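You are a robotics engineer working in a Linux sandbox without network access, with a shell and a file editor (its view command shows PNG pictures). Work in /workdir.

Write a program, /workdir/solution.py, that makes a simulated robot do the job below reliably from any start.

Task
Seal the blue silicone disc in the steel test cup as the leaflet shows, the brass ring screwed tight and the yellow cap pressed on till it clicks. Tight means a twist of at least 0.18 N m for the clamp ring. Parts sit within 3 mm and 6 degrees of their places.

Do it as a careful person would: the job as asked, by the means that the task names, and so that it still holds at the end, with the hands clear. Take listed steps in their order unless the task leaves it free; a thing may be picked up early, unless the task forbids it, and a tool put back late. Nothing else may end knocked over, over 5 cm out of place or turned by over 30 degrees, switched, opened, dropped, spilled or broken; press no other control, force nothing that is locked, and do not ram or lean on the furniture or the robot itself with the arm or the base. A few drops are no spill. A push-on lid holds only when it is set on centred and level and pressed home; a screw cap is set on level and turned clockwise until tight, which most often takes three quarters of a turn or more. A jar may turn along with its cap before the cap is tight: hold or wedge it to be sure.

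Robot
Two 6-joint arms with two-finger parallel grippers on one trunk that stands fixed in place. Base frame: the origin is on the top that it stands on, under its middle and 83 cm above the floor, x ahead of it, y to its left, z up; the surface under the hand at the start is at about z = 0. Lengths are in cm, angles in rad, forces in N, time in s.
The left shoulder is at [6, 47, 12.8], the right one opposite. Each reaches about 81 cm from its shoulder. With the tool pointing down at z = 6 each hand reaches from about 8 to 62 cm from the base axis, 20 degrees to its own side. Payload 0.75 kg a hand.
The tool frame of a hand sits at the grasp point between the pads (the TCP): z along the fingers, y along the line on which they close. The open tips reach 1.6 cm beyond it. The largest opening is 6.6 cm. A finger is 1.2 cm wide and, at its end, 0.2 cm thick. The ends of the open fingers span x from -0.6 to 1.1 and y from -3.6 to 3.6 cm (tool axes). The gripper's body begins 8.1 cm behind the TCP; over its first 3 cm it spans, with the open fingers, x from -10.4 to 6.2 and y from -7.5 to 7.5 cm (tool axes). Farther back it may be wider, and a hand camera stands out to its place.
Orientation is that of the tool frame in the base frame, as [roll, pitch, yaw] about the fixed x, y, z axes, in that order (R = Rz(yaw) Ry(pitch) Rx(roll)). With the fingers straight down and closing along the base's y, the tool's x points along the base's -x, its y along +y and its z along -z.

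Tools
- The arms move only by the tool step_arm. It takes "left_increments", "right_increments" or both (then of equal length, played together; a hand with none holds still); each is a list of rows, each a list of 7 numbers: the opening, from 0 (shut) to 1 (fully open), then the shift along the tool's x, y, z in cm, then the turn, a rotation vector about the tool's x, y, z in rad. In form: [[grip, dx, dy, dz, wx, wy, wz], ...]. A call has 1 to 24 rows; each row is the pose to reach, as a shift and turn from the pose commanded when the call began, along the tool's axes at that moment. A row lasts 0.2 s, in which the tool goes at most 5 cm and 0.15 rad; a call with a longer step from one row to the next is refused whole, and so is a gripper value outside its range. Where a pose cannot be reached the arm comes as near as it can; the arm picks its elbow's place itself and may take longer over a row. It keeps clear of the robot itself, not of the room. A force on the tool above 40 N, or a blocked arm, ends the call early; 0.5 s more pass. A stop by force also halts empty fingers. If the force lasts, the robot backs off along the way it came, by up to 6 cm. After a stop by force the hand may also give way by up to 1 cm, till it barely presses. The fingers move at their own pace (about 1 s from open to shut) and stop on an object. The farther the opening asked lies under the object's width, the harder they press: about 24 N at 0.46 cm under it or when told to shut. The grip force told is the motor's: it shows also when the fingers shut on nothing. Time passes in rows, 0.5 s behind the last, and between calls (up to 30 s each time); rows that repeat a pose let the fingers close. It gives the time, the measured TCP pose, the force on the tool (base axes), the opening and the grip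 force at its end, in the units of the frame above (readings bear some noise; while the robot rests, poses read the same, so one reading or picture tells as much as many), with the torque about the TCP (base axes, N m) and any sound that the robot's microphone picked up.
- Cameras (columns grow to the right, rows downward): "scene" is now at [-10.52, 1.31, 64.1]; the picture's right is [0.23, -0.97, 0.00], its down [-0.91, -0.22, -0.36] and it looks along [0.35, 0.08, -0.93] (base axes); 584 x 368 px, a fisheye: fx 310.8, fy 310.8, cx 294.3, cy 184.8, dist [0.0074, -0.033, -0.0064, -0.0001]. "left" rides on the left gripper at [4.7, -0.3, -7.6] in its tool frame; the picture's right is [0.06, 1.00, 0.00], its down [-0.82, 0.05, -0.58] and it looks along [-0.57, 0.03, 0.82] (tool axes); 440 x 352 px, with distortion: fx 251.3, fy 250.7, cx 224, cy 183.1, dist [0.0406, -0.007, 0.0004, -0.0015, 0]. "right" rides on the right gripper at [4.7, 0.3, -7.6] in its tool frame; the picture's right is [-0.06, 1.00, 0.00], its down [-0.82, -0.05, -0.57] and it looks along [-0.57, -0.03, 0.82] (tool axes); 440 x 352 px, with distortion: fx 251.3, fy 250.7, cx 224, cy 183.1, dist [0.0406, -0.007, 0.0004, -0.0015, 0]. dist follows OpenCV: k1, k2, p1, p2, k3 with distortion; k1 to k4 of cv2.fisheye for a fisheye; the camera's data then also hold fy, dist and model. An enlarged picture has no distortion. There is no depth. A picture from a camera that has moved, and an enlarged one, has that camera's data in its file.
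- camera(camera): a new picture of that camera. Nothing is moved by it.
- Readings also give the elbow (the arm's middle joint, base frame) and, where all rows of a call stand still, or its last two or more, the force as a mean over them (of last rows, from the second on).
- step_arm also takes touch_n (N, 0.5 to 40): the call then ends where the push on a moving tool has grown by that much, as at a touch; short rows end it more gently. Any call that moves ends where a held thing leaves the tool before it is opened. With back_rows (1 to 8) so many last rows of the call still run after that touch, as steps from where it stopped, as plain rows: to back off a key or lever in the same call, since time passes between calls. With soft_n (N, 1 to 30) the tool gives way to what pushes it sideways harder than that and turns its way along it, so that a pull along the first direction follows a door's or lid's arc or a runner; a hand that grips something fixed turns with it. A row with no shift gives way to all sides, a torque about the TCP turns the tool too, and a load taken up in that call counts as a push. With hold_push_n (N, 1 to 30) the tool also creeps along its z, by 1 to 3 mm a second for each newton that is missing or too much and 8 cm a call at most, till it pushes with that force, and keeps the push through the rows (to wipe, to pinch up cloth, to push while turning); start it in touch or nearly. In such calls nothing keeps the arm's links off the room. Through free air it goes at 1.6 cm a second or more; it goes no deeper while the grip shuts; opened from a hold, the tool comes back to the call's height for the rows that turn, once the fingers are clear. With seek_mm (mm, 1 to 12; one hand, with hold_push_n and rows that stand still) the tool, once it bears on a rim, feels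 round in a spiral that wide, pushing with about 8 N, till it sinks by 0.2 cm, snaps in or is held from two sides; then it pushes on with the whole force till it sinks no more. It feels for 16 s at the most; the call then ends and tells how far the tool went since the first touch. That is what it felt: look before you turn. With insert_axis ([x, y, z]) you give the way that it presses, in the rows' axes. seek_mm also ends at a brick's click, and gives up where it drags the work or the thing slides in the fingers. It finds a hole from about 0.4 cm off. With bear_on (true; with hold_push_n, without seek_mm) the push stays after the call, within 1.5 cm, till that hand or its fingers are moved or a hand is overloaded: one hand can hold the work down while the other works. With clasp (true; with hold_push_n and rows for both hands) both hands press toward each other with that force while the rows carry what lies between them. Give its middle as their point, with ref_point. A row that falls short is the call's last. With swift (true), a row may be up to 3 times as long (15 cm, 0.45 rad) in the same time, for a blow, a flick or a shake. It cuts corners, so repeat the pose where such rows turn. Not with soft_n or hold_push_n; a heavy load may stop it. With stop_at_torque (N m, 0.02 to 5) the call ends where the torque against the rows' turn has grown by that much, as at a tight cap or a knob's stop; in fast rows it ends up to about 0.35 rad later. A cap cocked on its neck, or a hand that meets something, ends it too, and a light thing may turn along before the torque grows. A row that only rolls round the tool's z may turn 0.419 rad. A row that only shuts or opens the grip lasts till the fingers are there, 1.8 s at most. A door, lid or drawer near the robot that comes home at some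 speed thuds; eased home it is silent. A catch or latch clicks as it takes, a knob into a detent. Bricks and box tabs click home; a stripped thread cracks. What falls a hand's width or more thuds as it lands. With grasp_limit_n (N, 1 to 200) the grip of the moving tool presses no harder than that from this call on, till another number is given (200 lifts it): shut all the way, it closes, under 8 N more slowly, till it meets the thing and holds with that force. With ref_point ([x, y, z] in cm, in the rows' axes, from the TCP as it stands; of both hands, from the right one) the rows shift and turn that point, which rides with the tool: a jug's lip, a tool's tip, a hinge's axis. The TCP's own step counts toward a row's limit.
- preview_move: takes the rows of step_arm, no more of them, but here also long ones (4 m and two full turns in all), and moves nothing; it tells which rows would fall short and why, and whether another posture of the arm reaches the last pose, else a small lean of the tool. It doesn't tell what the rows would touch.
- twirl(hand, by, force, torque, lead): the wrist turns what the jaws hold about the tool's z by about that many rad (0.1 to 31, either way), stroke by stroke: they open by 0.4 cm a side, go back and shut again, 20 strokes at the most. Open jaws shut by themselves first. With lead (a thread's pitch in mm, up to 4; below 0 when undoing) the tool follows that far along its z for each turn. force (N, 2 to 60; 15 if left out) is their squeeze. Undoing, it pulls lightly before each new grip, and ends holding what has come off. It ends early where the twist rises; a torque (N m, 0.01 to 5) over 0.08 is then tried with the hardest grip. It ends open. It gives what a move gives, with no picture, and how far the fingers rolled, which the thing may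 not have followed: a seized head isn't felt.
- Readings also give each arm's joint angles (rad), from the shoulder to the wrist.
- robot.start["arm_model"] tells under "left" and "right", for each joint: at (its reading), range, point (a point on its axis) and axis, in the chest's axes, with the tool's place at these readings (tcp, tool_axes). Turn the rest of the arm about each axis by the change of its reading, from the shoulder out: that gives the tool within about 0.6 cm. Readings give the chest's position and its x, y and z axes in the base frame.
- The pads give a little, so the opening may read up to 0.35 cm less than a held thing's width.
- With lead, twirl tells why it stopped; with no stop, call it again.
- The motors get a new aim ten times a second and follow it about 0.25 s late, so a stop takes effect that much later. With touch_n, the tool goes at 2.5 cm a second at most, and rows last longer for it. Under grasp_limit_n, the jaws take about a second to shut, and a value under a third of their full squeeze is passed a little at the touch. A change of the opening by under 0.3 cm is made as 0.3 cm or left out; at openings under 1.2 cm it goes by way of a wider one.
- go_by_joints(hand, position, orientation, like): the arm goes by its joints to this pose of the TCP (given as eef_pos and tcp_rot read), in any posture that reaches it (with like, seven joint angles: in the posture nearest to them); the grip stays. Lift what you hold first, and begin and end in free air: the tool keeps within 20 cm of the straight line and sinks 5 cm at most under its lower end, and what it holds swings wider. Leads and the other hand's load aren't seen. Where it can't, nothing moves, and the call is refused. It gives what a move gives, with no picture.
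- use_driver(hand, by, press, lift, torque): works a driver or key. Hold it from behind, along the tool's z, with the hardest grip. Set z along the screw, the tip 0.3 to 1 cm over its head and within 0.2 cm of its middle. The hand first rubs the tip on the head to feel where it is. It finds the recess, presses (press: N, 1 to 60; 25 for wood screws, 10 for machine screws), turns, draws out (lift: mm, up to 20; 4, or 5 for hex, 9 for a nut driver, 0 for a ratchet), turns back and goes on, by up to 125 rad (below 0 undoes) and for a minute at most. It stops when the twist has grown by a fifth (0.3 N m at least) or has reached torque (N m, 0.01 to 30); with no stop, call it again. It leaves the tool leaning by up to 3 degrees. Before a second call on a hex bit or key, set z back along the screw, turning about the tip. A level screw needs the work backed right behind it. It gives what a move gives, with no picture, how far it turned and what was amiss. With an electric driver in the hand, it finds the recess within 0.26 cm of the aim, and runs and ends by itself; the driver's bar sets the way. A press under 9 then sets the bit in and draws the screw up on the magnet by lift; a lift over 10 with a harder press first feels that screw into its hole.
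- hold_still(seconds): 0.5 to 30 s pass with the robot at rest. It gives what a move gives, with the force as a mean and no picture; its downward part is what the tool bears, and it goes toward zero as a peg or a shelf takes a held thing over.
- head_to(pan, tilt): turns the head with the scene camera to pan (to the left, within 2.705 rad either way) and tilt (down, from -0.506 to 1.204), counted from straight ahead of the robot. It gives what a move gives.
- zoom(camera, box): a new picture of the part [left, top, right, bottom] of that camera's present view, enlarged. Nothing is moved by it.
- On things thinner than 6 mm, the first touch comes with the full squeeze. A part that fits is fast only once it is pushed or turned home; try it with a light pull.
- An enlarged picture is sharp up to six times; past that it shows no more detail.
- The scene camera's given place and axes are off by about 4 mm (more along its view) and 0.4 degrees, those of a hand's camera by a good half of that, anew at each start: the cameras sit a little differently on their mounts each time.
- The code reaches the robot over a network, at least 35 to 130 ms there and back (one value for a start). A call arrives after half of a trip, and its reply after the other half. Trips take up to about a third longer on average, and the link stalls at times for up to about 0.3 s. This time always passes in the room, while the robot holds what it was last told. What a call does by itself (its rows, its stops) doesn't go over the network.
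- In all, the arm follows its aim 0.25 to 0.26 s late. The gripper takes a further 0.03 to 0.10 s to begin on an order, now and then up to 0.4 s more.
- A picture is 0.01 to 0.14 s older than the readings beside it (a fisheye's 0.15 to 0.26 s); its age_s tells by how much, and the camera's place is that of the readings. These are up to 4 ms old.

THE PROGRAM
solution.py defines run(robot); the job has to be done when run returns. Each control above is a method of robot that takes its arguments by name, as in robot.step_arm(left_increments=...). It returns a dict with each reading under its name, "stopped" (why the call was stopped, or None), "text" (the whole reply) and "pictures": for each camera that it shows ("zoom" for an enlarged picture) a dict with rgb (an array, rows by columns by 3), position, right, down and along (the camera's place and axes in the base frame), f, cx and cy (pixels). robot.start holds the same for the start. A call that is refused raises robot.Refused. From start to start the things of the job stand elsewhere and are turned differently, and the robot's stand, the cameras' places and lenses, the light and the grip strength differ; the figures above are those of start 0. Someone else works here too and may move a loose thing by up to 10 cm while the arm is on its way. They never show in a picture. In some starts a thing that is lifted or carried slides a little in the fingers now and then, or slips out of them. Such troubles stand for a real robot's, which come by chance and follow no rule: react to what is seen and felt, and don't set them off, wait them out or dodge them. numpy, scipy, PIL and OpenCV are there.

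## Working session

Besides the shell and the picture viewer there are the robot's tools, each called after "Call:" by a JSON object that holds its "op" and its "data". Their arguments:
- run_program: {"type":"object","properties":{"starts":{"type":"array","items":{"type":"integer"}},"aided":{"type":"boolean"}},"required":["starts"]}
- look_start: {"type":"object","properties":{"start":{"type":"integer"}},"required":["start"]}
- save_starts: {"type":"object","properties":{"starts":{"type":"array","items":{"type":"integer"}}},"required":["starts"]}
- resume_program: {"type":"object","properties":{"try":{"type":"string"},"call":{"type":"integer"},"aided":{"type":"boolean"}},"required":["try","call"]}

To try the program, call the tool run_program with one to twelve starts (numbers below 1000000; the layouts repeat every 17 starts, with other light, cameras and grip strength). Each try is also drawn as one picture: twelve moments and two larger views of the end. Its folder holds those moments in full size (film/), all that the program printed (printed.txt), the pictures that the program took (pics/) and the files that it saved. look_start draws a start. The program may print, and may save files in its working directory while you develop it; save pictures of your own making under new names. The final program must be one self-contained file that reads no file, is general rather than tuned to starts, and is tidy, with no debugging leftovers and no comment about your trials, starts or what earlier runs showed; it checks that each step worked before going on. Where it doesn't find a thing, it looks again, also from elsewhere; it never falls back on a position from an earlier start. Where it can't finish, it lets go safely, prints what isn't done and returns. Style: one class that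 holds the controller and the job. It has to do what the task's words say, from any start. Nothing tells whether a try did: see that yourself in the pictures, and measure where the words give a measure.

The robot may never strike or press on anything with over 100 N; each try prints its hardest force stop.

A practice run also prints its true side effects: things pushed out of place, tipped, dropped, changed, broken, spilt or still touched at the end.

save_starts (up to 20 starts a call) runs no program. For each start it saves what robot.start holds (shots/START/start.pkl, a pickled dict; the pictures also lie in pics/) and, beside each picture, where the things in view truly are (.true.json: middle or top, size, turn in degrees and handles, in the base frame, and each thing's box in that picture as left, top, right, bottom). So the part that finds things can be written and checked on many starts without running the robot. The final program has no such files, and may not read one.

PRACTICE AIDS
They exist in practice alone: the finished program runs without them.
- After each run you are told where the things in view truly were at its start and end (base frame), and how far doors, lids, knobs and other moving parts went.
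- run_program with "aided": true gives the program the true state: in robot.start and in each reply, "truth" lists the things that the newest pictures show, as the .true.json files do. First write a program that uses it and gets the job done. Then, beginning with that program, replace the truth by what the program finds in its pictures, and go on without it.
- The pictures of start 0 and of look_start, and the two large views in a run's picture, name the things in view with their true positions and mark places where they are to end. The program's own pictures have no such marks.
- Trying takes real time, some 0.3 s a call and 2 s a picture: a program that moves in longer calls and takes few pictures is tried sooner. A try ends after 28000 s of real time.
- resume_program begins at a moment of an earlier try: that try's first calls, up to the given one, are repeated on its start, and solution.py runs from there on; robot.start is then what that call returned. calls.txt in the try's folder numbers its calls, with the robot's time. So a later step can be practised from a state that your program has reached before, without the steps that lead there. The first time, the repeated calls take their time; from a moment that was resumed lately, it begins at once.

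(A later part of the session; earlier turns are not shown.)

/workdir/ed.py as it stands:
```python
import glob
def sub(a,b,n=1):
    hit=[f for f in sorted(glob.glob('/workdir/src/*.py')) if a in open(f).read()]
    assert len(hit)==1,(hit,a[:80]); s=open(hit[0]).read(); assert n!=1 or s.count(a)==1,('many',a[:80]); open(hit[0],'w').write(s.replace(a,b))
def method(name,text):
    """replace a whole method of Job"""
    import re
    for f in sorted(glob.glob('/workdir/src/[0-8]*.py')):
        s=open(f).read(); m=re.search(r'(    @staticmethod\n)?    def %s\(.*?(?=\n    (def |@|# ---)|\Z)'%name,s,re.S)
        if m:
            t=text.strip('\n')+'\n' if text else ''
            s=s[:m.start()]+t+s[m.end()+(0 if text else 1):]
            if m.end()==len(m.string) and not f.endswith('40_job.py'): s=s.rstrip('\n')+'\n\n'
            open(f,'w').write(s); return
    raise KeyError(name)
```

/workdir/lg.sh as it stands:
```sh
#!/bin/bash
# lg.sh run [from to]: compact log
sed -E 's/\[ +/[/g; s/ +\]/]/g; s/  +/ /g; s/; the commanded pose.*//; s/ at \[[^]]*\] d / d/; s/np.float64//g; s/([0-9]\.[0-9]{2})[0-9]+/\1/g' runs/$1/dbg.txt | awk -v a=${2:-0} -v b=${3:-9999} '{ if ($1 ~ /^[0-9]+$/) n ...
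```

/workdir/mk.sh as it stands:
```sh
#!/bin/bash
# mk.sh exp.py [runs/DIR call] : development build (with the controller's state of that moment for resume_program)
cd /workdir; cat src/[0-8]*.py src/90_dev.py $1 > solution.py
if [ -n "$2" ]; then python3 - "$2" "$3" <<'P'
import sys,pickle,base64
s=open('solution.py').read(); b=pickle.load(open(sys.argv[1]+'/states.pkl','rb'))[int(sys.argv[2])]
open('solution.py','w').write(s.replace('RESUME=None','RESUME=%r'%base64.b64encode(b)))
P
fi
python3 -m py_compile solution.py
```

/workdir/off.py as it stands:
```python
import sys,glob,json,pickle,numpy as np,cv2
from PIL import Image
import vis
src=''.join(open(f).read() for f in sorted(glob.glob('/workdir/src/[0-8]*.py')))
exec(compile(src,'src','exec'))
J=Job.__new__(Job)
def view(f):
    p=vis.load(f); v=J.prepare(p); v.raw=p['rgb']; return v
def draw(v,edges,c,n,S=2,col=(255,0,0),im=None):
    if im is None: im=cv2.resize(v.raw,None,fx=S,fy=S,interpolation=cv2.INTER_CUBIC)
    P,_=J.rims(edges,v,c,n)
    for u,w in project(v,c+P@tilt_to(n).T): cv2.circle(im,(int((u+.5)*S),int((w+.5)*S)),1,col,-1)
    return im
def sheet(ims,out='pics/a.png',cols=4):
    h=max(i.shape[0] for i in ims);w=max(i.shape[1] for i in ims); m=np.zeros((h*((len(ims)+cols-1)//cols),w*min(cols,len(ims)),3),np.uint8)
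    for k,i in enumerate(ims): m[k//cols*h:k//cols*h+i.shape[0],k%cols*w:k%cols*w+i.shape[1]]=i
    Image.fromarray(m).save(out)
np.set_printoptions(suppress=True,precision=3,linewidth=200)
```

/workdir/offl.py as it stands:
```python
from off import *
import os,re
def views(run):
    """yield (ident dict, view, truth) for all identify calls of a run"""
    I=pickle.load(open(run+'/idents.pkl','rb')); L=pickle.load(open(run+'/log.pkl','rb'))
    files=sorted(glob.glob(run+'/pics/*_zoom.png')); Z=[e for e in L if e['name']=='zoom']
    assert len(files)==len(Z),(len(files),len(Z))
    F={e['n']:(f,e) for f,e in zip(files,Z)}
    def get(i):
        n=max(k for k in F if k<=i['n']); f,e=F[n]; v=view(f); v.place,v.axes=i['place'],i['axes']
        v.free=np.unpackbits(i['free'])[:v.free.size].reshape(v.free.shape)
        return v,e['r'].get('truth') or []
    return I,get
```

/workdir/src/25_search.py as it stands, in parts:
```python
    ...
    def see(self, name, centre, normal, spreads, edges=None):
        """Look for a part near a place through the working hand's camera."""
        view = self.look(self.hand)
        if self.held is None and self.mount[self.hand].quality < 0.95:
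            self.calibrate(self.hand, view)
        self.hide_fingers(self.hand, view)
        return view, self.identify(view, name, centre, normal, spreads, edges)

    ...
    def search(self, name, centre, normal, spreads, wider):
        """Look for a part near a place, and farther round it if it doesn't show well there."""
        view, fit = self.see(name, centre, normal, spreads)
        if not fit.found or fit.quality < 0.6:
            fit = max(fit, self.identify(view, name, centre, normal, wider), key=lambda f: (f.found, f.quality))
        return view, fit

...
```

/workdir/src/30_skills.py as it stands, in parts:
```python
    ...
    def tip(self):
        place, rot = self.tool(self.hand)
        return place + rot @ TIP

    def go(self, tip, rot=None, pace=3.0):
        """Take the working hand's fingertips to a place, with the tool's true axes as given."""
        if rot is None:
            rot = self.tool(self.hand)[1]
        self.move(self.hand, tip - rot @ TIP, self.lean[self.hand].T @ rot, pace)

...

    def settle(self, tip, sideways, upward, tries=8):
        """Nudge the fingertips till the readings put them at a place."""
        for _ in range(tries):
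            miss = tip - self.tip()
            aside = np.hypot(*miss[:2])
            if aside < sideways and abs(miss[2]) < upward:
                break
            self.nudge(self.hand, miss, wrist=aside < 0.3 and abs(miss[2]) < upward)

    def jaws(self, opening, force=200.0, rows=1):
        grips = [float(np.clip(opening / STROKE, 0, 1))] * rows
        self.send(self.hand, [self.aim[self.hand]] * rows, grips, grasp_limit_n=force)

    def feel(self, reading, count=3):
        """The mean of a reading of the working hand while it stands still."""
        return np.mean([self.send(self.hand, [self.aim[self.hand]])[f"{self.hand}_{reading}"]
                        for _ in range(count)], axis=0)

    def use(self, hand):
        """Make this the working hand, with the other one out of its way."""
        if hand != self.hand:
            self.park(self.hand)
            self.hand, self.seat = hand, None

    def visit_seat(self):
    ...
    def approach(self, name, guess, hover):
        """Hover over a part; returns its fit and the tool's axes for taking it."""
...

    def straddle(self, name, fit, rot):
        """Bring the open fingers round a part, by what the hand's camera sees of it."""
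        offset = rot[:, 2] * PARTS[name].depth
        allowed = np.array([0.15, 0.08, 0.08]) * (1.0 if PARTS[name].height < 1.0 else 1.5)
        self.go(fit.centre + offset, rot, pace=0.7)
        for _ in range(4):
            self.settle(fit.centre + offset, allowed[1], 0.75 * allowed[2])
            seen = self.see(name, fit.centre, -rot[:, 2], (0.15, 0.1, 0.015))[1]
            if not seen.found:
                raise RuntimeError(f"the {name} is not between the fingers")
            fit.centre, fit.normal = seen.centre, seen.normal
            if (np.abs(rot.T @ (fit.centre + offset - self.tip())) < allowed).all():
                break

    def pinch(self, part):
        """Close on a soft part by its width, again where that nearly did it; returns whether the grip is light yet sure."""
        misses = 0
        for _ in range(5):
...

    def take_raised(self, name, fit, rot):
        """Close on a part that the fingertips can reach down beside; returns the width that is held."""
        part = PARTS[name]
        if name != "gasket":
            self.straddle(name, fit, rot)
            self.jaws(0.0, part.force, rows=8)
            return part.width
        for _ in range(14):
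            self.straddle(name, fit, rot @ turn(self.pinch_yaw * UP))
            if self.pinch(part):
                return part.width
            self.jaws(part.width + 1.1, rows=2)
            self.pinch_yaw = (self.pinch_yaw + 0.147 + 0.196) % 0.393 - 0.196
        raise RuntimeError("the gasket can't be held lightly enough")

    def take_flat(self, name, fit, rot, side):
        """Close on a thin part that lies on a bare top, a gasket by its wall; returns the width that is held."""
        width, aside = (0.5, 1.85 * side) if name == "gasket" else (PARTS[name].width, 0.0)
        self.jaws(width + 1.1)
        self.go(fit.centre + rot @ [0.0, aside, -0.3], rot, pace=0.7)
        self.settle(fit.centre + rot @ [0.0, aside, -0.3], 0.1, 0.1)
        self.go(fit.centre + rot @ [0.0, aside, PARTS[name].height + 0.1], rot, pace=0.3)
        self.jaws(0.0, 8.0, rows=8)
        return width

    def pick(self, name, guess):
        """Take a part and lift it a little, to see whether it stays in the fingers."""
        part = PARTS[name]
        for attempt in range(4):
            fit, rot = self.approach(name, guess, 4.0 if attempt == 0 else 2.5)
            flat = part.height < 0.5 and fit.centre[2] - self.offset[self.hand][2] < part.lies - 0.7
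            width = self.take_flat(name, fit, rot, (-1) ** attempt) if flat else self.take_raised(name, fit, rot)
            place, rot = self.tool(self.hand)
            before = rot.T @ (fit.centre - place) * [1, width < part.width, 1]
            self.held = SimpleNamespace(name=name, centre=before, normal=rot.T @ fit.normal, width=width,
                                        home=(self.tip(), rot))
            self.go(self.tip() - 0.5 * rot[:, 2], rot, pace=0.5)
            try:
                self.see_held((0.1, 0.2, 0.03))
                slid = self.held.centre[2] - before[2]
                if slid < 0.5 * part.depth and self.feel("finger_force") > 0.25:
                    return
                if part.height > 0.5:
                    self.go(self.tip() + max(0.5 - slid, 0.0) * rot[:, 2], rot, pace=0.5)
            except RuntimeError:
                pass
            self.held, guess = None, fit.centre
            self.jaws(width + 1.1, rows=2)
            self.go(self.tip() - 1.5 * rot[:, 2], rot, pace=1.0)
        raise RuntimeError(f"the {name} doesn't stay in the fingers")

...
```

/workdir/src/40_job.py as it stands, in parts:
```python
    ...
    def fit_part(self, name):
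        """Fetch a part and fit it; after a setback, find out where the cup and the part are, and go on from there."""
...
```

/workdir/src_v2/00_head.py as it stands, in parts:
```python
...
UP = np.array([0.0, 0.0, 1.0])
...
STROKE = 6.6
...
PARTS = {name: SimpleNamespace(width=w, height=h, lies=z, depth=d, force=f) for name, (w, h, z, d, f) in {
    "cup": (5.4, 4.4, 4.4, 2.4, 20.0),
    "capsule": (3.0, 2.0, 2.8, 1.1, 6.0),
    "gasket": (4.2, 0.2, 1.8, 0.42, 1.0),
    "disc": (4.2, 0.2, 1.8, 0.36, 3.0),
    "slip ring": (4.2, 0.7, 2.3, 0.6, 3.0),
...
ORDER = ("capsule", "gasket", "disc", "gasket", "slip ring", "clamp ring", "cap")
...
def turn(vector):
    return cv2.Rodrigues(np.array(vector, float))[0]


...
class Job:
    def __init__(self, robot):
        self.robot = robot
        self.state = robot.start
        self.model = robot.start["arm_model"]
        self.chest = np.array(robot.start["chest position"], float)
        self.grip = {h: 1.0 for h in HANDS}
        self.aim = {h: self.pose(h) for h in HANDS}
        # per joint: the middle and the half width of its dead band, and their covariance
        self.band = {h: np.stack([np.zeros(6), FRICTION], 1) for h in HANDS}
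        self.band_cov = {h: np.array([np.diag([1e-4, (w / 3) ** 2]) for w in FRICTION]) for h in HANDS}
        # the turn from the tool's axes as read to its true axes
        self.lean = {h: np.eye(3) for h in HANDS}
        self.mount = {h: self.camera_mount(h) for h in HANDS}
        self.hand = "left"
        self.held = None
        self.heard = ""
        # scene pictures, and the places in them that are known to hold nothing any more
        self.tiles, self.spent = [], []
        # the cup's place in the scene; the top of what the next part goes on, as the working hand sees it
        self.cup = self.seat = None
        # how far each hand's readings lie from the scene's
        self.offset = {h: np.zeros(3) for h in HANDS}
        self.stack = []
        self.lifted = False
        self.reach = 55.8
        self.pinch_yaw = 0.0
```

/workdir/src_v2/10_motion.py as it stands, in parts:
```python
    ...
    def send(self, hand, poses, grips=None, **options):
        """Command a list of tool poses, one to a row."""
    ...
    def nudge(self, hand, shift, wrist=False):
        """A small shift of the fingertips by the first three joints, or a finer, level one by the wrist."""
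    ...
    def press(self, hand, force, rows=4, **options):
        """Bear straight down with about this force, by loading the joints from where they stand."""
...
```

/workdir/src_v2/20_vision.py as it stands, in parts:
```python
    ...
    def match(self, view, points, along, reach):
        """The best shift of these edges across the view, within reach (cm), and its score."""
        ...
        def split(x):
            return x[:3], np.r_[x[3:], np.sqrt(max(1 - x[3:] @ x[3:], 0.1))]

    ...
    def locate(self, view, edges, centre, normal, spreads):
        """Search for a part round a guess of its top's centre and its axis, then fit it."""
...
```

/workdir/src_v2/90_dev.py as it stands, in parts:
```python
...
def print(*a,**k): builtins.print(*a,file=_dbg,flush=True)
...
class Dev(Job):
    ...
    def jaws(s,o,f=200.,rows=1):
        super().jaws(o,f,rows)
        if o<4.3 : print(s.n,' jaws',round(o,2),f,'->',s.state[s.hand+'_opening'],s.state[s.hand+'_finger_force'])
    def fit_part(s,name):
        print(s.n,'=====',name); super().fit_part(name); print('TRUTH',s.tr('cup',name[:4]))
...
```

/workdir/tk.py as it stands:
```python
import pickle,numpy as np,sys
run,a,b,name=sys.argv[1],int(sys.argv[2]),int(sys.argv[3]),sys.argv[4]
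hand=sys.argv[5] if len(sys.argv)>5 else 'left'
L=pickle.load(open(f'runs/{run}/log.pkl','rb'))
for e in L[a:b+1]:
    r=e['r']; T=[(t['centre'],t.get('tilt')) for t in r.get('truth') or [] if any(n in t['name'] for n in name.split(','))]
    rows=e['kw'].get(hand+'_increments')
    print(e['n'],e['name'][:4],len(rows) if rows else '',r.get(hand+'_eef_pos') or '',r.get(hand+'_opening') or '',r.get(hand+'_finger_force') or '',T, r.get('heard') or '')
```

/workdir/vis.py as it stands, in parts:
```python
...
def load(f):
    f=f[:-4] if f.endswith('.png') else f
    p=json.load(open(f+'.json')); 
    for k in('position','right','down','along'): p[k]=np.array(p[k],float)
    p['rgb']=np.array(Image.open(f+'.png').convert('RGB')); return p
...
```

```bash
cd /workdir; cat > r1.py <<'E'
def main(j):
    h='left'
    def o(): return j.state['left_opening']
    def cmd(*ws,wig=0.0,lim=200.):
        p,R=j.aim[h]
        j.send(h,[(p+UP*wig*((k+1)%2),R) for k in range(len(ws))],[w/6.6 for w in ws],grasp_limit_n=lim); return o()
    print('abs',[(w,cmd(4.8),cmd(w),cmd(w)) for w in (4.2,4.16,4.14,4.24,4.26,4.2)])
    for first in (6.6,6.0,5.6,5.3,3.0,6.6,6.0,5.6):
        print('mid',first,cmd(first,4.8,4.8,4.8,wig=0.02),cmd(4.8),cmd(4.2),cmd(4.8),cmd(4.2),cmd(5.3),cmd(4.8))
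    for lim in (2,5,10,20,200):
        print('shut',lim,cmd(0,0,0,lim=lim),cmd(4.8),cmd(4.2),cmd(4.8),cmd(4.2))
    for w in (4.55,4.52,4.58,4.63,4.47):
        print('small',w,cmd(4.8),cmd(w),cmd(5.4),cmd(4.8),cmd(4.2))
E
./mk.sh r1.py
```

```text
(no output)
```

Call:
{"op": "run_program", "data": {"starts": [39]}}

```text
start 39: the program ran to its end; ended at 143 s after 124 calls; force stops 0; side effects: none; picture: runs/050_start39/film.png
truly, at the start (base frame, cm): test cup middle [17.4, 2.8, 2.2], turned -23.0 degrees; desiccant capsule middle [28.4, 25.8, 1.8], turned -78.0 degrees; flat gasket middle [21.1, 24.3, 1.7], turned -78.0 degrees; silicone disc middle [22.8, 16.4, 1.7], turned -78.0 degrees; flat gasket middle [30.1, 18.0, 1.7], turned -78.0 degrees; slip ring middle [22.8, -13.9, 2.0], turned -123.0 degrees; clamp ring middle [29.5, -29.3, 1.6], turned 22.0 degrees; dust cap middle [13.7, -24.9, 1.1], turned 28.0 degrees; parts board middle [23.1, -18.9, 0.9], turned -123.0 degrees; parts board middle [24.9, 21.0, 0.9], turned -78.0 degrees; table sign middle [54.0, 28.0, 5.5], turned -174.0 degrees; sealed pad case middle [32.2, -42.5, 1.6], turned -86.0 degrees; parts board middle [27.0, -42.5, 0.4], turned -90.0 degrees; sealed button tin middle [23.5, -42.5, 1.7], turned -97.0 degrees
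truly, at the end (base frame, cm): test cup middle [17.4, 2.8, 2.2], turned -23.0 degrees; desiccant capsule middle [28.4, 25.8, 1.8], turned -78.0 degrees; flat gasket middle [21.1, 24.3, 1.7], turned -78.0 degrees; silicone disc middle [22.8, 16.4, 1.7], turned -78.0 degrees; flat gasket middle [30.1, 18.0, 1.7], turned -78.0 degrees; slip ring middle [22.8, -13.9, 2.0], turned -123.0 degrees; clamp ring middle [29.5, -29.3, 1.6], turned 22.0 degrees; dust cap middle [13.7, -24.9, 1.1], turned 28.0 degrees; parts board middle [23.1, -18.9, 0.9], turned -123.0 degrees; parts board middle [24.9, 21.0, 0.9], turned -78.0 degrees; table sign middle [54.0, 28.0, 5.5], turned -174.0 degrees; sealed pad case middle [32.2, -42.5, 1.6], turned -86.0 degrees; parts board middle [27.0, -42.5, 0.4], turned -90.0 degrees; sealed button tin middle [23.5, -42.5, 1.7], turned -97.0 degrees
```

```bash
cd /workdir && cat runs/050*/dbg.txt
```

```text
abs [(4.2, 4.81, 4.21, 4.21), (4.16, 4.81, 4.21, 4.21), (4.14, 4.81, 4.09, 4.09), (4.24, 4.81, 4.21, 4.21), (4.26, 4.81, 4.29, 4.29), (4.2, 4.81, 4.21, 4.21)]
mid 6.6 4.81 4.81 4.21 4.81 4.21 5.31 4.81
mid 6.0 4.81 4.81 4.21 4.81 4.21 5.31 4.81
mid 5.6 4.81 4.81 4.21 4.81 4.21 5.31 4.81
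mid 5.3 4.81 4.81 4.21 4.81 4.21 5.31 4.81
mid 3.0 4.81 4.81 4.21 4.81 4.21 5.31 4.81
mid 6.6 4.81 4.81 4.21 4.81 4.21 5.31 4.81
mid 6.0 4.81 4.81 4.21 4.81 4.21 5.31 4.81
mid 5.6 4.81 4.81 4.21 4.81 4.21 5.31 4.81
shut 2 0.0 4.84 4.23 4.84 4.23
shut 5 0.0 4.78 4.18 4.78 4.18
shut 10 0.0 4.76 4.15 4.76 4.15
shut 20 0.0 4.81 4.23 4.81 4.23
shut 200 0.0 4.81 4.21 4.81 4.21
small 4.55 4.81 4.52 5.42 4.81 4.21
small 4.52 4.81 4.52 5.42 4.81 4.21
small 4.58 4.81 4.52 5.42 4.81 4.21
small 4.63 4.81 4.81 5.42 4.81 4.21
small 4.47 4.81 4.52 5.42 4.81 4.21
```

```bash
cd /workdir; python3 - <<'E'
import pickle,numpy as np,glob
for run in sorted(glob.glob('runs/049_start*')):
    L=pickle.load(open(f'{run}/log.pkl','rb')); last={}
    out=[]
    for e in L:
        for t in e['r'].get('truth') or []:
            if 'gasket' in t['name'] and t['centre'][2]<2.6 and (t['centre'][2]<1.55 or t.get('tilt',0)>8):
                out.append((e['n'],t['centre'],t.get('tilt')))
    if out: print(run,out[:2],out[-1])
E
./lg.sh 049_start36 140 185 | cut -c1-110; 
```

```text
runs/049_start34 [(544, [32.0, 14.8, 1.1], 5), (545, [31.9, 14.9, 0.9], 0)] (571, [32.3, 14.7, 1.5], 1)
runs/049_start35 [(846, [37.0, 27.1, 0.1], 1), (847, [37.0, 27.2, 0.1], 0)] (949, [36.7, 27.2, 0.7], 1)
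runs/049_start36 [(189, [23.4, 22.6, 0.9], 180), (190, [23.4, 22.6, 0.9], 180)] (209, [23.3, 22.7, 1.4], 179)
runs/049_start37 [(558, [22.2, 17.9, 1.7], 9), (559, [22.2, 17.9, 1.7], 9)] (945, [22.4, 17.2, 2.3], 18)
runs/049_start42 [(756, [19.9, 25.4, 1.6], 19), (757, [19.9, 25.4, 1.6], 19)] (834, [20.1, 25.2, 2.2], 20)
runs/049_start43 [(717, [22.4, 25.5, 1.6], 19), (718, [22.4, 25.5, 1.6], 19)] (1152, [29.1, 24.4, 0.9], 0)
runs/049_start46 [(950, [31.3, 11.3, 1.6], 18), (951, [31.3, 11.3, 1.6], 20)] (2094, [31.3, 11.5, 1.6], 19)
runs/049_start48 [(346, [32.1, 22.2, 1.2], 20), (347, [32.1, 22.2, 1.2], 20)] (657, [32.1, 22.2, 1.2], 20)
runs/049_start49 [(1725, [28.0, 16.4, 1.7], 10), (1726, [28.0, 16.4, 1.7], 10)] (1907, [28.0, 16.3, 1.7], 10)
140 188s gasket OK q0.93 s1.00 tool [0.06 0.14 -0.38] tilt [-0.1 0.1] d[-0.04 0.12 0.]
142 189s gasket OK q0.91 s1.00 tool [-0.06 -0.01 -0.37] tilt [-0.2 0.1] d[0.01 0.01 0.01]
144 jaws 4.2 200.0 -> 4.21 0.0
146 jaws 4.2 200.0 -> 4.21 0.1
150 199s gasket OK q0.89 s1.00 tool [-0.02 0.01 -0.41] tilt [-0.3 0.1] d[0.03 0.02 0.]
152 jaws 4.2 200.0 -> 4.21 0.0
154 jaws 4.2 200.0 -> 4.21 0.1
158 208s gasket OK q0.90 s1.00 tool [0.02 -0.23 -0.38] tilt [-0.3 0.1] d[-0.04 -0.17 -0.01]
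160 210s gasket OK q0.88 s1.00 tool [-0.03 0.05 -0.37] tilt [-0.2 0.1] d[-0.02 -0.01 -0.01]
162 jaws 4.2 200.0 -> 4.21 0.0
164 jaws 4.2 200.0 -> 4.21 0.1
168 219s gasket OK q0.88 s1.00 tool [0.05 0.14 -0.5] tilt [-0.2 0.1] d[-0.02 0.07 0.03]
171 223s gasket OK q0.87 s1.00 tool [-0.04 0.04 -0.38] tilt [-0.2 0.2] d[0.04 -0.02 -0.02]
173 jaws 4.2 200.0 -> 4.21 0.9
176 feel 0.23
178 jaws 4.2 200.0 -> 4.21 0.1
180 jaws 4.2 200.0 -> 4.21 0.0
```

```bash
cd /workdir && python3 tk.py 049_start36 178 192 gasket | cut -c1-75; python3 tk.py 049_start48 338 348 gasket | cut -c1-75;  python3 tk.py 049_start34 538 546 gasket | cut -c1-75; python3 tk.py 049_start35 840 847 gasket | cut -c1-75; ./lg.sh 049_start43 900 1152 | grep -v "jaws 4.2\|feel" | cut -c1-120 | head -50
```

```text
178 step 2 [24.14, 26.58, 3.11] 4.21 0.1 [([23.2, 24.8, 2.8], 99), ([22.3, 
179 step 1 [24.06, 26.55, 3.11] 4.79 0.1 [([23.1, 24.6, 2.8], 105), ([22.3,
180 step 2 [24.06, 26.56, 3.11] 4.21  [([23.2, 24.7, 2.8], 100), ([22.3, -0
181 step 2 [24.01, 26.51, 3.12] 5.29 0.1 [([23.1, 24.4, 2.8], 109), ([22.3,
182 step 7 [24.22, 26.73, 3.15] 5.29  [([23.2, 24.4, 2.8], 107), ([22.3, -0
183 step 4 [24.17, 26.61, 3.13] 5.29  [([23.2, 24.3, 2.8], 110), ([22.3, -0
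184 step 4 [24.0, 26.8, 2.99] 5.29  [([23.2, 24.4, 2.8], 107), ([22.3, -0.7
185 step 4 [24.22, 26.55, 3.04] 5.29  [([23.2, 24.3, 2.8], 110), ([22.3, -0
186 step 4 [24.1, 26.73, 3.02] 5.29  [([23.3, 24.4, 2.8], 108), ([22.3, -0.
187 zoom     [([23.3, 24.4, 2.8], 108), ([22.3, -0.7, 3.4], 0)] 
188 step 1 [24.17, 26.67, 3.01] 6.59 0.1 [([23.3, 24.0, 2.6], 119), ([22.3,
189 step 9 [24.1, 26.79, 8.1] 6.59 0.1 [([23.4, 22.6, 0.9], 180), ([22.3, -
190 step 11 [21.94, 35.01, 24.98] 6.59 0.1 [([23.4, 22.6, 0.9], 180), ([22.
191 head  [21.93, 35.01, 24.99] 6.59  [([23.4, 22.6, 0.9], 180), ([22.3, -0
192 came     [([23.4, 22.6, 0.9], 180), ([22.3, -0.7, 3.4], 0)] 
338 step 4 [29.63, 19.95, 2.81] 5.3  [([29.2, 20.2, 1.7], 0)] 
339 step 4 [29.38, 20.1, 2.8] 5.3  [([29.2, 20.2, 1.7], 0)] 
340 step 4 [29.45, 20.0, 2.8] 5.3  [([29.2, 20.2, 1.7], 0)] 
341 step 4 [29.5, 20.13, 2.8] 5.3  [([29.2, 20.2, 1.7], 0)] 
342 zoom     [([29.2, 20.2, 1.7], 0)] 
343 step 1 [29.42, 20.15, 2.83] 4.8 0.1 [([29.2, 20.2, 1.7], 0)] 
344 step 2 [29.44, 20.14, 2.83] 4.2 0.1 [([29.2, 20.2, 1.7], 0)] 
345 step 1 [29.45, 20.13, 2.84] 4.8  [([29.2, 20.2, 1.7], 0)] 
346 step 2 [29.51, 20.06, 2.82] 4.2 0.1 [([32.1, 22.2, 1.2], 20)] 
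347 step 2 [29.47, 20.11, 2.82] 5.3 0.1 [([32.1, 22.2, 1.2], 20)] 
348 step 5 [29.46, 19.95, 2.8] 5.3  [([32.1, 22.2, 1.2], 20)] 
538 step 2 [22.26, 12.71, 2.81] 4.2  [([22.2, 13.3, 1.7], 0)] 
539 step 2 [22.24, 12.76, 2.82] 5.3 0.1 [([22.2, 13.3, 1.7], 0)] 
540 step 7 [22.35, 12.97, 2.79] 5.3  [([22.2, 13.3, 1.7], 0)] 
541 step 4 [22.36, 12.82, 2.81] 5.3  [([22.2, 13.3, 1.7], 0)] 
542 zoom     [([22.2, 13.3, 1.7], 0)] 
543 step 1 [22.34, 12.85, 2.81] 4.8  [([22.2, 13.3, 1.7], 0)] 
544 step 2 [22.39, 12.75, 2.84] 4.2  [([32.0, 14.8, 1.1], 5)] 
545 step 1 [22.38, 12.76, 2.84] 4.8  [([31.9, 14.9, 0.9], 0)] 
546 step 2 [22.38, 12.78, 2.85] 4.2  [([31.9, 14.9, 0.9], 0)] 
840 step 4 [22.8, 25.0, 2.96] 5.31  [([22.6, 25.3, 1.7], 0), ([22.9, -5.2, 
841 step 4 [22.69, 25.1, 2.97] 5.31 0.1 [([22.6, 25.3, 1.7], 0), ([22.9, -5
842 zoom     [([22.6, 25.3, 1.7], 0), ([22.9, -5.2, 3.4], 0)] 
843 step 1 [22.65, 25.06, 2.98] 4.8  [([22.6, 25.3, 1.7], 0), ([22.9, -5.2,
844 step 2 [22.73, 24.99, 2.95] 4.2  [([22.7, 25.3, 1.7], 0), ([22.9, -5.2,
845 step 1 [22.7, 24.96, 2.95] 4.8 0.1 [([22.7, 25.3, 1.7], 0), ([22.9, -5.
846 step 2 [22.65, 25.08, 2.96] 4.2 0.1 [([37.0, 27.1, 0.1], 1), ([22.9, -5
847 step 2 [22.73, 25.0, 2.96] 5.31 0.1 [([37.0, 27.2, 0.1], 0), ([22.9, -5
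905 997s gasket OK q0.87 s1.00 tool [0.18 0.17 -0.06] tilt [0.8 -0.1] d[0.04 -0. 0.]
907 STOPPED stopped in row 4 (left hand): the force on the tool passed its limit at 40 N (the readings are from after th
914 1008s gasket OK q0.86 s1.00 tool [0.18 0.17 -0.07] tilt [0.8 -0.1] d[0. -0.01 0.01]
916 STOPPED stopped in row 4 (left hand): the force on the tool passed its limit at 42 N (the readings are from after th
923 1019s gasket OK q0.87 s1.00 tool [0.16 0.19 -0.07] tilt [0.9 -0.] d[-0.01 0.01 -0.]
925 STOPPED stopped in row 4 (left hand): the force on the tool passed its limit at 40 N (the readings are from after th
932 1030s gasket OK q0.87 s1.00 tool [0.15 0.18 -0.05] tilt [0.8 -0.] d[0.01 -0. 0.]
960 STOPPED stopped in row 3 (left hand): the force on the tool passed its limit at 40 N (the readings are from after th
966 STOPPED stopped in row 4 (left hand): the force on the tool passed its limit at 44 N (the readings are from after th
968 1066s gasket NO q0.17 s1.00 tool [0.11 -0.05 0.01] tilt [-0. -0.] d[-0.1 -0.36 -0.02]
SETBACK the gasket is not between the fingers
975 FIND gasket [28.51 25.6 1.8]
978 1079s gasket OK q0.98 s1.00 tool [-0.99 0.06 4.76] tilt [0.4 -0.] d[0.42 0.26 -0.77]
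980 1081s gasket OK q0.86 s1.00 tool [-0.1 0.08 0.62] tilt [0.7 -0.2] d[-0. 0.03 0.07]
990 1094s gasket OK q0.85 s1.00 tool [-0.02 0.18 -0.07] tilt [0.9 -0.2] d[0.28 -0.06 0.01]
994 STOPPED stopped in row 3 (left hand): the force on the tool passed its limit at 40 N (the readings are from after th
999 1105s gasket OK q0.87 s1.00 tool [-0.01 0.24 -0.08] tilt [0.8 -0.1] d[0.02 -0.04 0.01]
1003 STOPPED stopped in row 3 (left hand): the force on the tool passed its limit at 40 N (the readings are from after t
1008 1116s gasket OK q0.90 s1.00 tool [0.03 0.28 -0.06] tilt [0.8 -0.1] d[0.03 0.01 0.01]
1014 STOPPED stopped in row 3 (left hand): the force on the tool passed its limit at 42 N (the readings are from after t
1017 1127s gasket OK q0.92 s1.00 tool [0.07 0.27 -0.05] tilt [0.7 -0.] d[-0.01 -0.01 0.01]
1024 1133s gasket OK q0.95 s0.92 tool [0.06 0.12 0.24] tilt [1. -0.] d[0.09 0.11 -0.3]
1031 1140s gasket OK q0.90 s1.00 tool [-0.53 -0.63 1.93] tilt [0.5 -0.1] d[0.03 -0.02 -0.04]
1033 1142s gasket OK q0.94 s1.00 tool [0.39 0.13 0.43] tilt [0.9 -0.1] d[0.03 0.03 0.03]
1043 1154s gasket OK q0.85 s1.00 tool [0.39 0.08 -0.07] tilt [0.8 -0.2] d[-0.07 0.06 -0.01]
1044 STOPPED stopped in row 4 (left hand): the force on the tool passed its limit at 42 N (the readings are from after t
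1052 1166s gasket OK q0.86 s1.00 tool [0.37 0.09 -0.06] tilt [0.8 -0.2] d[-0.06 0. 0.01]
1054 STOPPED stopped in row 4 (left hand): the force on the tool passed its limit at 41 N (the readings are from after t
1061 1177s gasket OK q0.86 s1.00 tool [0.39 0.11 -0.03] tilt [0.8 -0.2] d[0.02 0.02 -0.01]
1063 STOPPED stopped in row 3 (left hand): the force on the tool passed its limit at 45 N (the readings are from after t
1070 1188s gasket OK q0.85 s1.00 tool [0.41 0.09 0.01] tilt [0.8 -0.2] d[0. -0.02 0.02]
1081 STOPPED stopped in row 4 (left hand): the force on the tool passed its limit at 51 N (the readings are from after t
SETBACK stopped in row 4 (left hand): the force on the tool passed its limit at 51 N (the readings are from after the st
1088 FIND gasket [28.51 24.62 1.8]
1091 1211s gasket OK q1.00 s1.00 tool [-0.87 0.1 5.02] tilt [0.3 0.] d[0.39 0.21 -0.75]
1093 1214s gasket OK q0.91 s1.00 tool [-0.07 0.14 0.74] tilt [0.7 -0.2] d[0.01 0.06 0.05]
1094 jaws 1.6 200.0 -> 1.57 0.0
1105 jaws 0.0 8.0 -> 0.57 6.3
1107 1235s gasket OK q0.82 s0.63 tool [-0.08 -1.79 -0.04] tilt [0.2 0.3] d[0.04 0.01 0.]
1115 1247s gasket OK q0.84 s0.63 tool [-0.09 -1.78 -0.08] tilt [-3.5 -1.3] d[0. 0.01 0.04]
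1115 1247s cup NO q0.09 s0.58 tool [0.43 -1.18 -0.08] tilt [0.1 0.1] d[1. 0.98 0.04]
SETBACK the cup is not where it was seen
1116 1247s gasket OK q0.82 s0.63 tool [-0.09 -1.78 -0.08] tilt [-3.4 -1.2] d[-0. 0. 0.]
1122 FIND cup [16.18 2.17 4.4]
1126 jaws 1.6 200.0 -> 1.54 0.0
1132 SPOT [18. -0. 4.4]
1134 1275s cup NO q0.05 s0.33 tool [3.96 2.13 3.76] tilt [-0.4 -0.8] d[1.9 3.27 0.81]
SETBACK the cup is not where it was seen
1140 FIND cup [16.18 2.17 4.4]
1140 SPOT [18. -0. 4.4]
```

```bash
cd /workdir && python3 - <<'E'
import pickle,numpy as np,glob
out={}
for run in sorted(glob.glob('runs/04[5689]_start*')):
    I=pickle.load(open(run+'/idents.pkl','rb')); S=pickle.load(open(run+'/states.pkl','rb')); L=pickle.load(open(run+'/log.pkl','rb'))
    for i in I:
        if i['name'] in('gasket','disc') and i['fit'].found and i['spreads'][:2]==(0.25,0.15):
            s=pickle.loads(S[i['n']-1]); c=i['fit'].centre-s['offset'][i['hand']]
            T=[t for t in L[i['n']]['r'].get('truth') or [] if i['name'] in t['name']]
            if T:
                t=min(T,key=lambda t:np.hypot(*(np.array(t['centre'])-c)[:2]))
                out.setdefault(run[5:],[]).append(round(c[2]-t['centre'][2]-.1,2))
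for k,v in out.items(): print(k,min(v),max(v),len(v),end=' | ')
E
cat > x2.py <<'E'
from offl import *
I,get=views('runs/048_start27')
i=[i for i in I if i['n']==197][-1]; v,T=get(i); f=i['fit']
# radial edge strength round the bare pedestal
for dz in (-.4,-.3,-.2,-.1,0,.1,.2):
    print(dz)
    break
g=[i for i in I if i['n']==192][-1]['fit']
print(g.centre,f.centre)
for z in (0.1,0,-.1,-.2,-.3):
  res=[]
  for r in np.arange(1.2,2.0,.05):
    ft=J.locate(v,[(r,0,1)],g.centre+[0,0,z],UP,(0.1,0.01,0.005)); res.append((round(ft.quality,2),round(r,2),ft.centre.round(2)))
  print(z,[x for x in res if x[0]>.6])
E
python3 x2.py
```

```text
045_start17 0.23 0.34 6 | 045_start19 -0.22 -0.17 4 | 045_start22 -0.04 0.0 4 | 045_start28 -0.03 0.03 3 | 046_start18 0.13 0.18 3 | 046_start20 -0.26 -0.21 5 | 046_start23 -0.18 -0.05 4 | 046_start24 -0.05 -0.02 3 | 048_start18 0.05 0.11 3 | 048_start20 -0.24 -0.17 3 | 048_start21 -0.23 -0.17 3 | 048_start22 -0.04 -0.01 3 | 048_start23 -0.09 -0.03 3 | 048_start24 -0.09 -0.05 3 | 048_start27 0.07 0.13 3 | 048_start28 -0.04 0.03 3 | 049_start34 0.02 0.06 7 | 049_start35 0.07 0.39 9 | 049_start36 -0.13 -0.1 4 | 049_start37 -0.25 -0.21 9 | 049_start39 -0.04 0.0 11 | 049_start42 -0.05 0.1 10 | 049_start43 0.0 0.13 13 | 049_start46 -0.15 -0.05 19 | 049_start47 -0.08 -0.04 3 | 049_start48 0.31 0.4 4 | 049_start49 -0.06 -0.02 16 | 049_start50 -0.2 -0.07 17 | -0.4
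[23.575 24.429  1.703] [24.039 24.399 -0.243]
0.1 [(np.float64(0.66), np.float64(1.4), array([23.46, 24.34,  1.8 ])), (np.float64(0.66), np.float64(1.75), array([23.39, 24.33,  1.8 ]))]
0 []
-0.1 [(np.float64(0.8), np.float64(1.8), array([23.47, 24.35,  1.6 ]))]
-0.2 [(np.float64(0.72), np.float64(1.8), array([23.49, 24.35,  1.5 ]))]
-0.3 [(np.float64(0.62), np.float64(1.45), array([23.6 , 24.35,  1.4 ]))]
```

```bash
cd /workdir && python3 - <<'E'
import pickle,numpy as np,glob
F=[]
for run in sorted(glob.glob('runs/048_start*')):
    L=pickle.load(open(run+'/log.pkl','rb'))
    for e in L:
        for h in('left','right'):
            rr=e['kw'].get(h+'_increments')
            if rr and len(rr)==4 and 'grasp_limit_n' not in e['kw'] and rr[0]==rr[1]==rr[2] and e['r'][h+'_eef_pos'][2]<9: F.append(e['r'][h+'_force'][2])
print(len(F),np.percentile(F,[0,1,10,50,90,99,100]))
E
cat > x.py <<'E'
from ed import *
method('settle','''
    def settle(self, tip, sideways, upward, tries=8):
        """Nudge the fingertips till the readings put them at a place; returns False where they meet a top first."""
        band = self.band[self.hand].copy()
        for _ in range(tries):
            miss = tip - self.tip()
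            aside = np.hypot(*miss[:2])
            if aside < sideways and abs(miss[2]) < upward:
                break
            self.nudge(self.hand, miss, wrist=aside < 0.3 and abs(miss[2]) < upward)
            if self.state[self.hand + "_force"][2] > 13.0:
                self.band[self.hand] = band
                self.press(self.hand, 0.0, rows=2)
                return False
        return True
''')
method('jaws','''
    def jaws(self, opening, force=200.0, rows=1):
        grips = [float(np.clip(opening / STROKE, 0, 1))] * rows
        return self.send(self.hand, [self.aim[self.hand]] * rows, grips, grasp_limit_n=force)[self.hand + "_opening"]

    def trim_jaws(self, opening):
        """The jaws go in whole millimetres from where they last pressed: shut them till a step falls on this opening."""
        force = None
        for _ in range(8):
            error = np.mean([self.jaws(width) - width for width in opening + np.array([0.0, 0.4, 0.8, 1.2])])
            if abs(error) < 0.01:
                return
            force = 6.0 if force is None else 4.5 + (force - 4.5 + 42.0 * error) % 4.2
            self.jaws(0.0, force, rows=3)
''')
method('straddle','''
    def straddle(self, name, fit, rot):
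        """Bring the open fingers round a part, by what the hand's camera sees; returns whether they got down."""
        offset = rot[:, 2] * PARTS[name].depth
        allowed = np.array([0.15, 0.08, 0.08]) * (1.0 if PARTS[name].height < 1.0 else 1.5)
        self.go(fit.centre + offset, rot, pace=0.7)
        for _ in range(4):
            if not self.settle(fit.centre + offset, allowed[1], 0.75 * allowed[2]):
                return False
            seen = self.see(name, fit.centre, -rot[:, 2], (0.15, 0.1, 0.015))[1]
            if not seen.found:
                raise RuntimeError(f"the {name} is not between the fingers")
            fit.centre, fit.normal = seen.centre, seen.normal
            if (np.abs(rot.T @ (fit.centre + offset - self.tip())) < allowed).all():
                break
        return True
''')
method('pinch','''
    def pinch(self, opening, most):
        """Close to an opening, again where that nearly did it; returns whether the grip is light yet sure."""
        misses = 0
        for _ in range(4):
            self.jaws(opening + 0.4)
            self.jaws(opening, rows=2)
            force = self.state[self.hand + "_finger_force"]
            if force > 0.15 and 0.35 < self.feel("finger_force") < most:
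                return True
            misses += force < 0.15
            if misses > 1:
                break
        return False
''')
method('take_raised','''
    def take_raised(self, name, fit, rot, opening):
        """Close on a part that the fingertips can reach down beside; returns the width that is held, if any."""
        part = PARTS[name]
        if name != "gasket":
            if not self.straddle(name, fit, rot) and part.height < 0.5:
                return None
            self.jaws(0.0, part.force, rows=8)
            return part.width
        for _ in range(6):
            if not self.straddle(name, fit, rot @ turn(self.pinch_yaw * UP)):
                return None
            if self.pinch(opening, part.force):
                return part.width
            self.jaws(part.width + 1.1, rows=2)
            self.pinch_yaw = (self.pinch_yaw + 0.147 + 0.196) % 0.393 - 0.196
        raise RuntimeError("the gasket can't be held lightly enough")
''')
sub('''        self.jaws(width + 1.1)
        self.go(fit.centre + rot @ [0.0, aside, -0.3], rot, pace=0.7)
''','''        self.go(fit.centre + rot @ [0.0, aside, -0.8], rot, pace=0.7)
        self.jaws(width + 1.1)
        self.go(fit.centre + rot @ [0.0, aside, -0.3], rot, pace=0.7)
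''')
sub('''            fit, rot = self.approach(name, guess, 4.0 if attempt == 0 else 2.5)
            flat = part.height < 0.5 and fit.centre[2] - self.offset[self.hand][2] < part.lies - 0.7
            width = self.take_flat(name, fit, rot, (-1) ** attempt) if flat else self.take_raised(name, fit, rot)
''','''            opening = part.width - next(self.squeezes)
            if name == "gasket":
                self.trim_jaws(opening)
            fit, rot = self.approach(name, guess, 4.0 if attempt == 0 else 2.5)
            flat = part.height < 0.5 and fit.centre[2] - self.offset[self.hand][2] < part.lies - 0.55
            width = None if flat else self.take_raised(name, fit, rot, opening)
            width = width or self.take_flat(name, fit, rot, (-1) ** attempt)
''')
sub("        self.pinch_yaw = 0.0\n","        self.pinch_yaw = 0.0\n        self.squeezes = iter([0.03, 0.04, 0.03, 0.025, 0.05] * 200)\n")
sub('''        super().jaws(o,f,rows)
        if o<4.3 : print(s.n,' jaws',round(o,2),f,'->',s.state[s.hand+'_opening'],s.state[s.hand+'_finger_force'])
''','''        r=super().jaws(o,f,rows)
        if o<4.3 and not getattr(s,'quiet',0): print(s.n,' jaws',round(o,3),f,'->',s.state[s.hand+'_opening'],s.state[s.hand+'_finger_force'])
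        return r
    def trim_jaws(s,o):
        s.quiet=1; n=s.n; super().trim_jaws(o); s.quiet=0; print(s.n,'TRIM',round(o,3),(s.n-n+1)//5)
    def settle(s,*a,**k):
        r=super().settle(*a,**k)
        if not r: print(s.n,'BLOCKED')
        return r
''')
E
python3 x.py && cat > gk.py <<'E'
import sys,glob,re
for run in sum([sorted(glob.glob(f'runs/{r}_start*')) for r in sys.argv[1:]],[]):
    txt=open(run+'/dbg.txt').read()
    for sec in re.split(r'\n(?=\d+ ===== )',txt):
        if '===== gasket' in sec.split('\n')[0]:
            out=[]
            for l in sec.split('\n'):
                m=re.match(r'\d+ +jaws (\S+) (\S+) -> (\S+) (\S+)',l)
                if m: out.append(('' if float(m[1])>4 else 'W'+m[1]+':')+m[4])
                elif 'feel' in l: out.append('f'+l.split()[-1])
                elif 'TRIM' in l: out.append('T%s/%s'%tuple(l.split()[-2:]))
                elif 'BLOCKED' in l: out.append('BLOCKED')
                elif re.search(r'gasket (OK|NO)',l): out.append('|' if 'OK' in l else '?')
                elif 'SETBACK' in l: out.append('<'+l[8:]+'>')
                elif 'STOPPED' in l: out.append('<stop>')
            print(run[5:],sec.split()[0],re.sub(r'\|( \|)+','|',' '.join(out))[:330])
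E
cat > r2.py <<'E'
def main(j):
    for name in ORDER[:4]: j.fit_part(name)
E
./mk.sh r2.py
```

```text
Traceback (most recent call last):
  File "<stdin>", line 9, in <module>
IndexError: index -1 is out of bounds for axis 0 with size 0
```

```bash
cd /workdir && python3 - <<'E'
import pickle,numpy as np,glob
F=[]
for run in sorted(glob.glob('runs/048_start*')):
    L=pickle.load(open(run+'/log.pkl','rb'))
    for e in L:
        for h in('left','right'):
            rr=e['kw'].get(h+'_increments')
            if rr and len(rr)==4 and 'grasp_limit_n' not in e['kw'] and np.allclose(rr[0],rr[2],atol=1e-6) and e['r'][h+'_eef_pos'][2]<9: F.append((e['r'][h+'_force'][2],run[-2:],e['n']))
print(len(F),np.percentile([f[0] for f in F],[0,1,10,50,90,99,100])); print(sorted(F)[-12:])
E
```

```text
550 [-4.    -3.3   -2.2   -0.8    0.5    1.351  1.8  ]
[(1.3, '18', 168), (1.3, '24', 63), (1.3, '24', 181), (1.3, '27', 103), (1.3, '27', 133), (1.3, '28', 40), (1.4, '22', 97), (1.5, '24', 185), (1.5, '27', 108), (1.6, '18', 33), (1.7, '28', 68), (1.8, '21', 262)]
```

```bash
cd /workdir && python3 -c "
from ed import *
sub('[2] > 13.0','[2] > 6.0')" && ./mk.sh r2.py
```

```text
(no output)
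```

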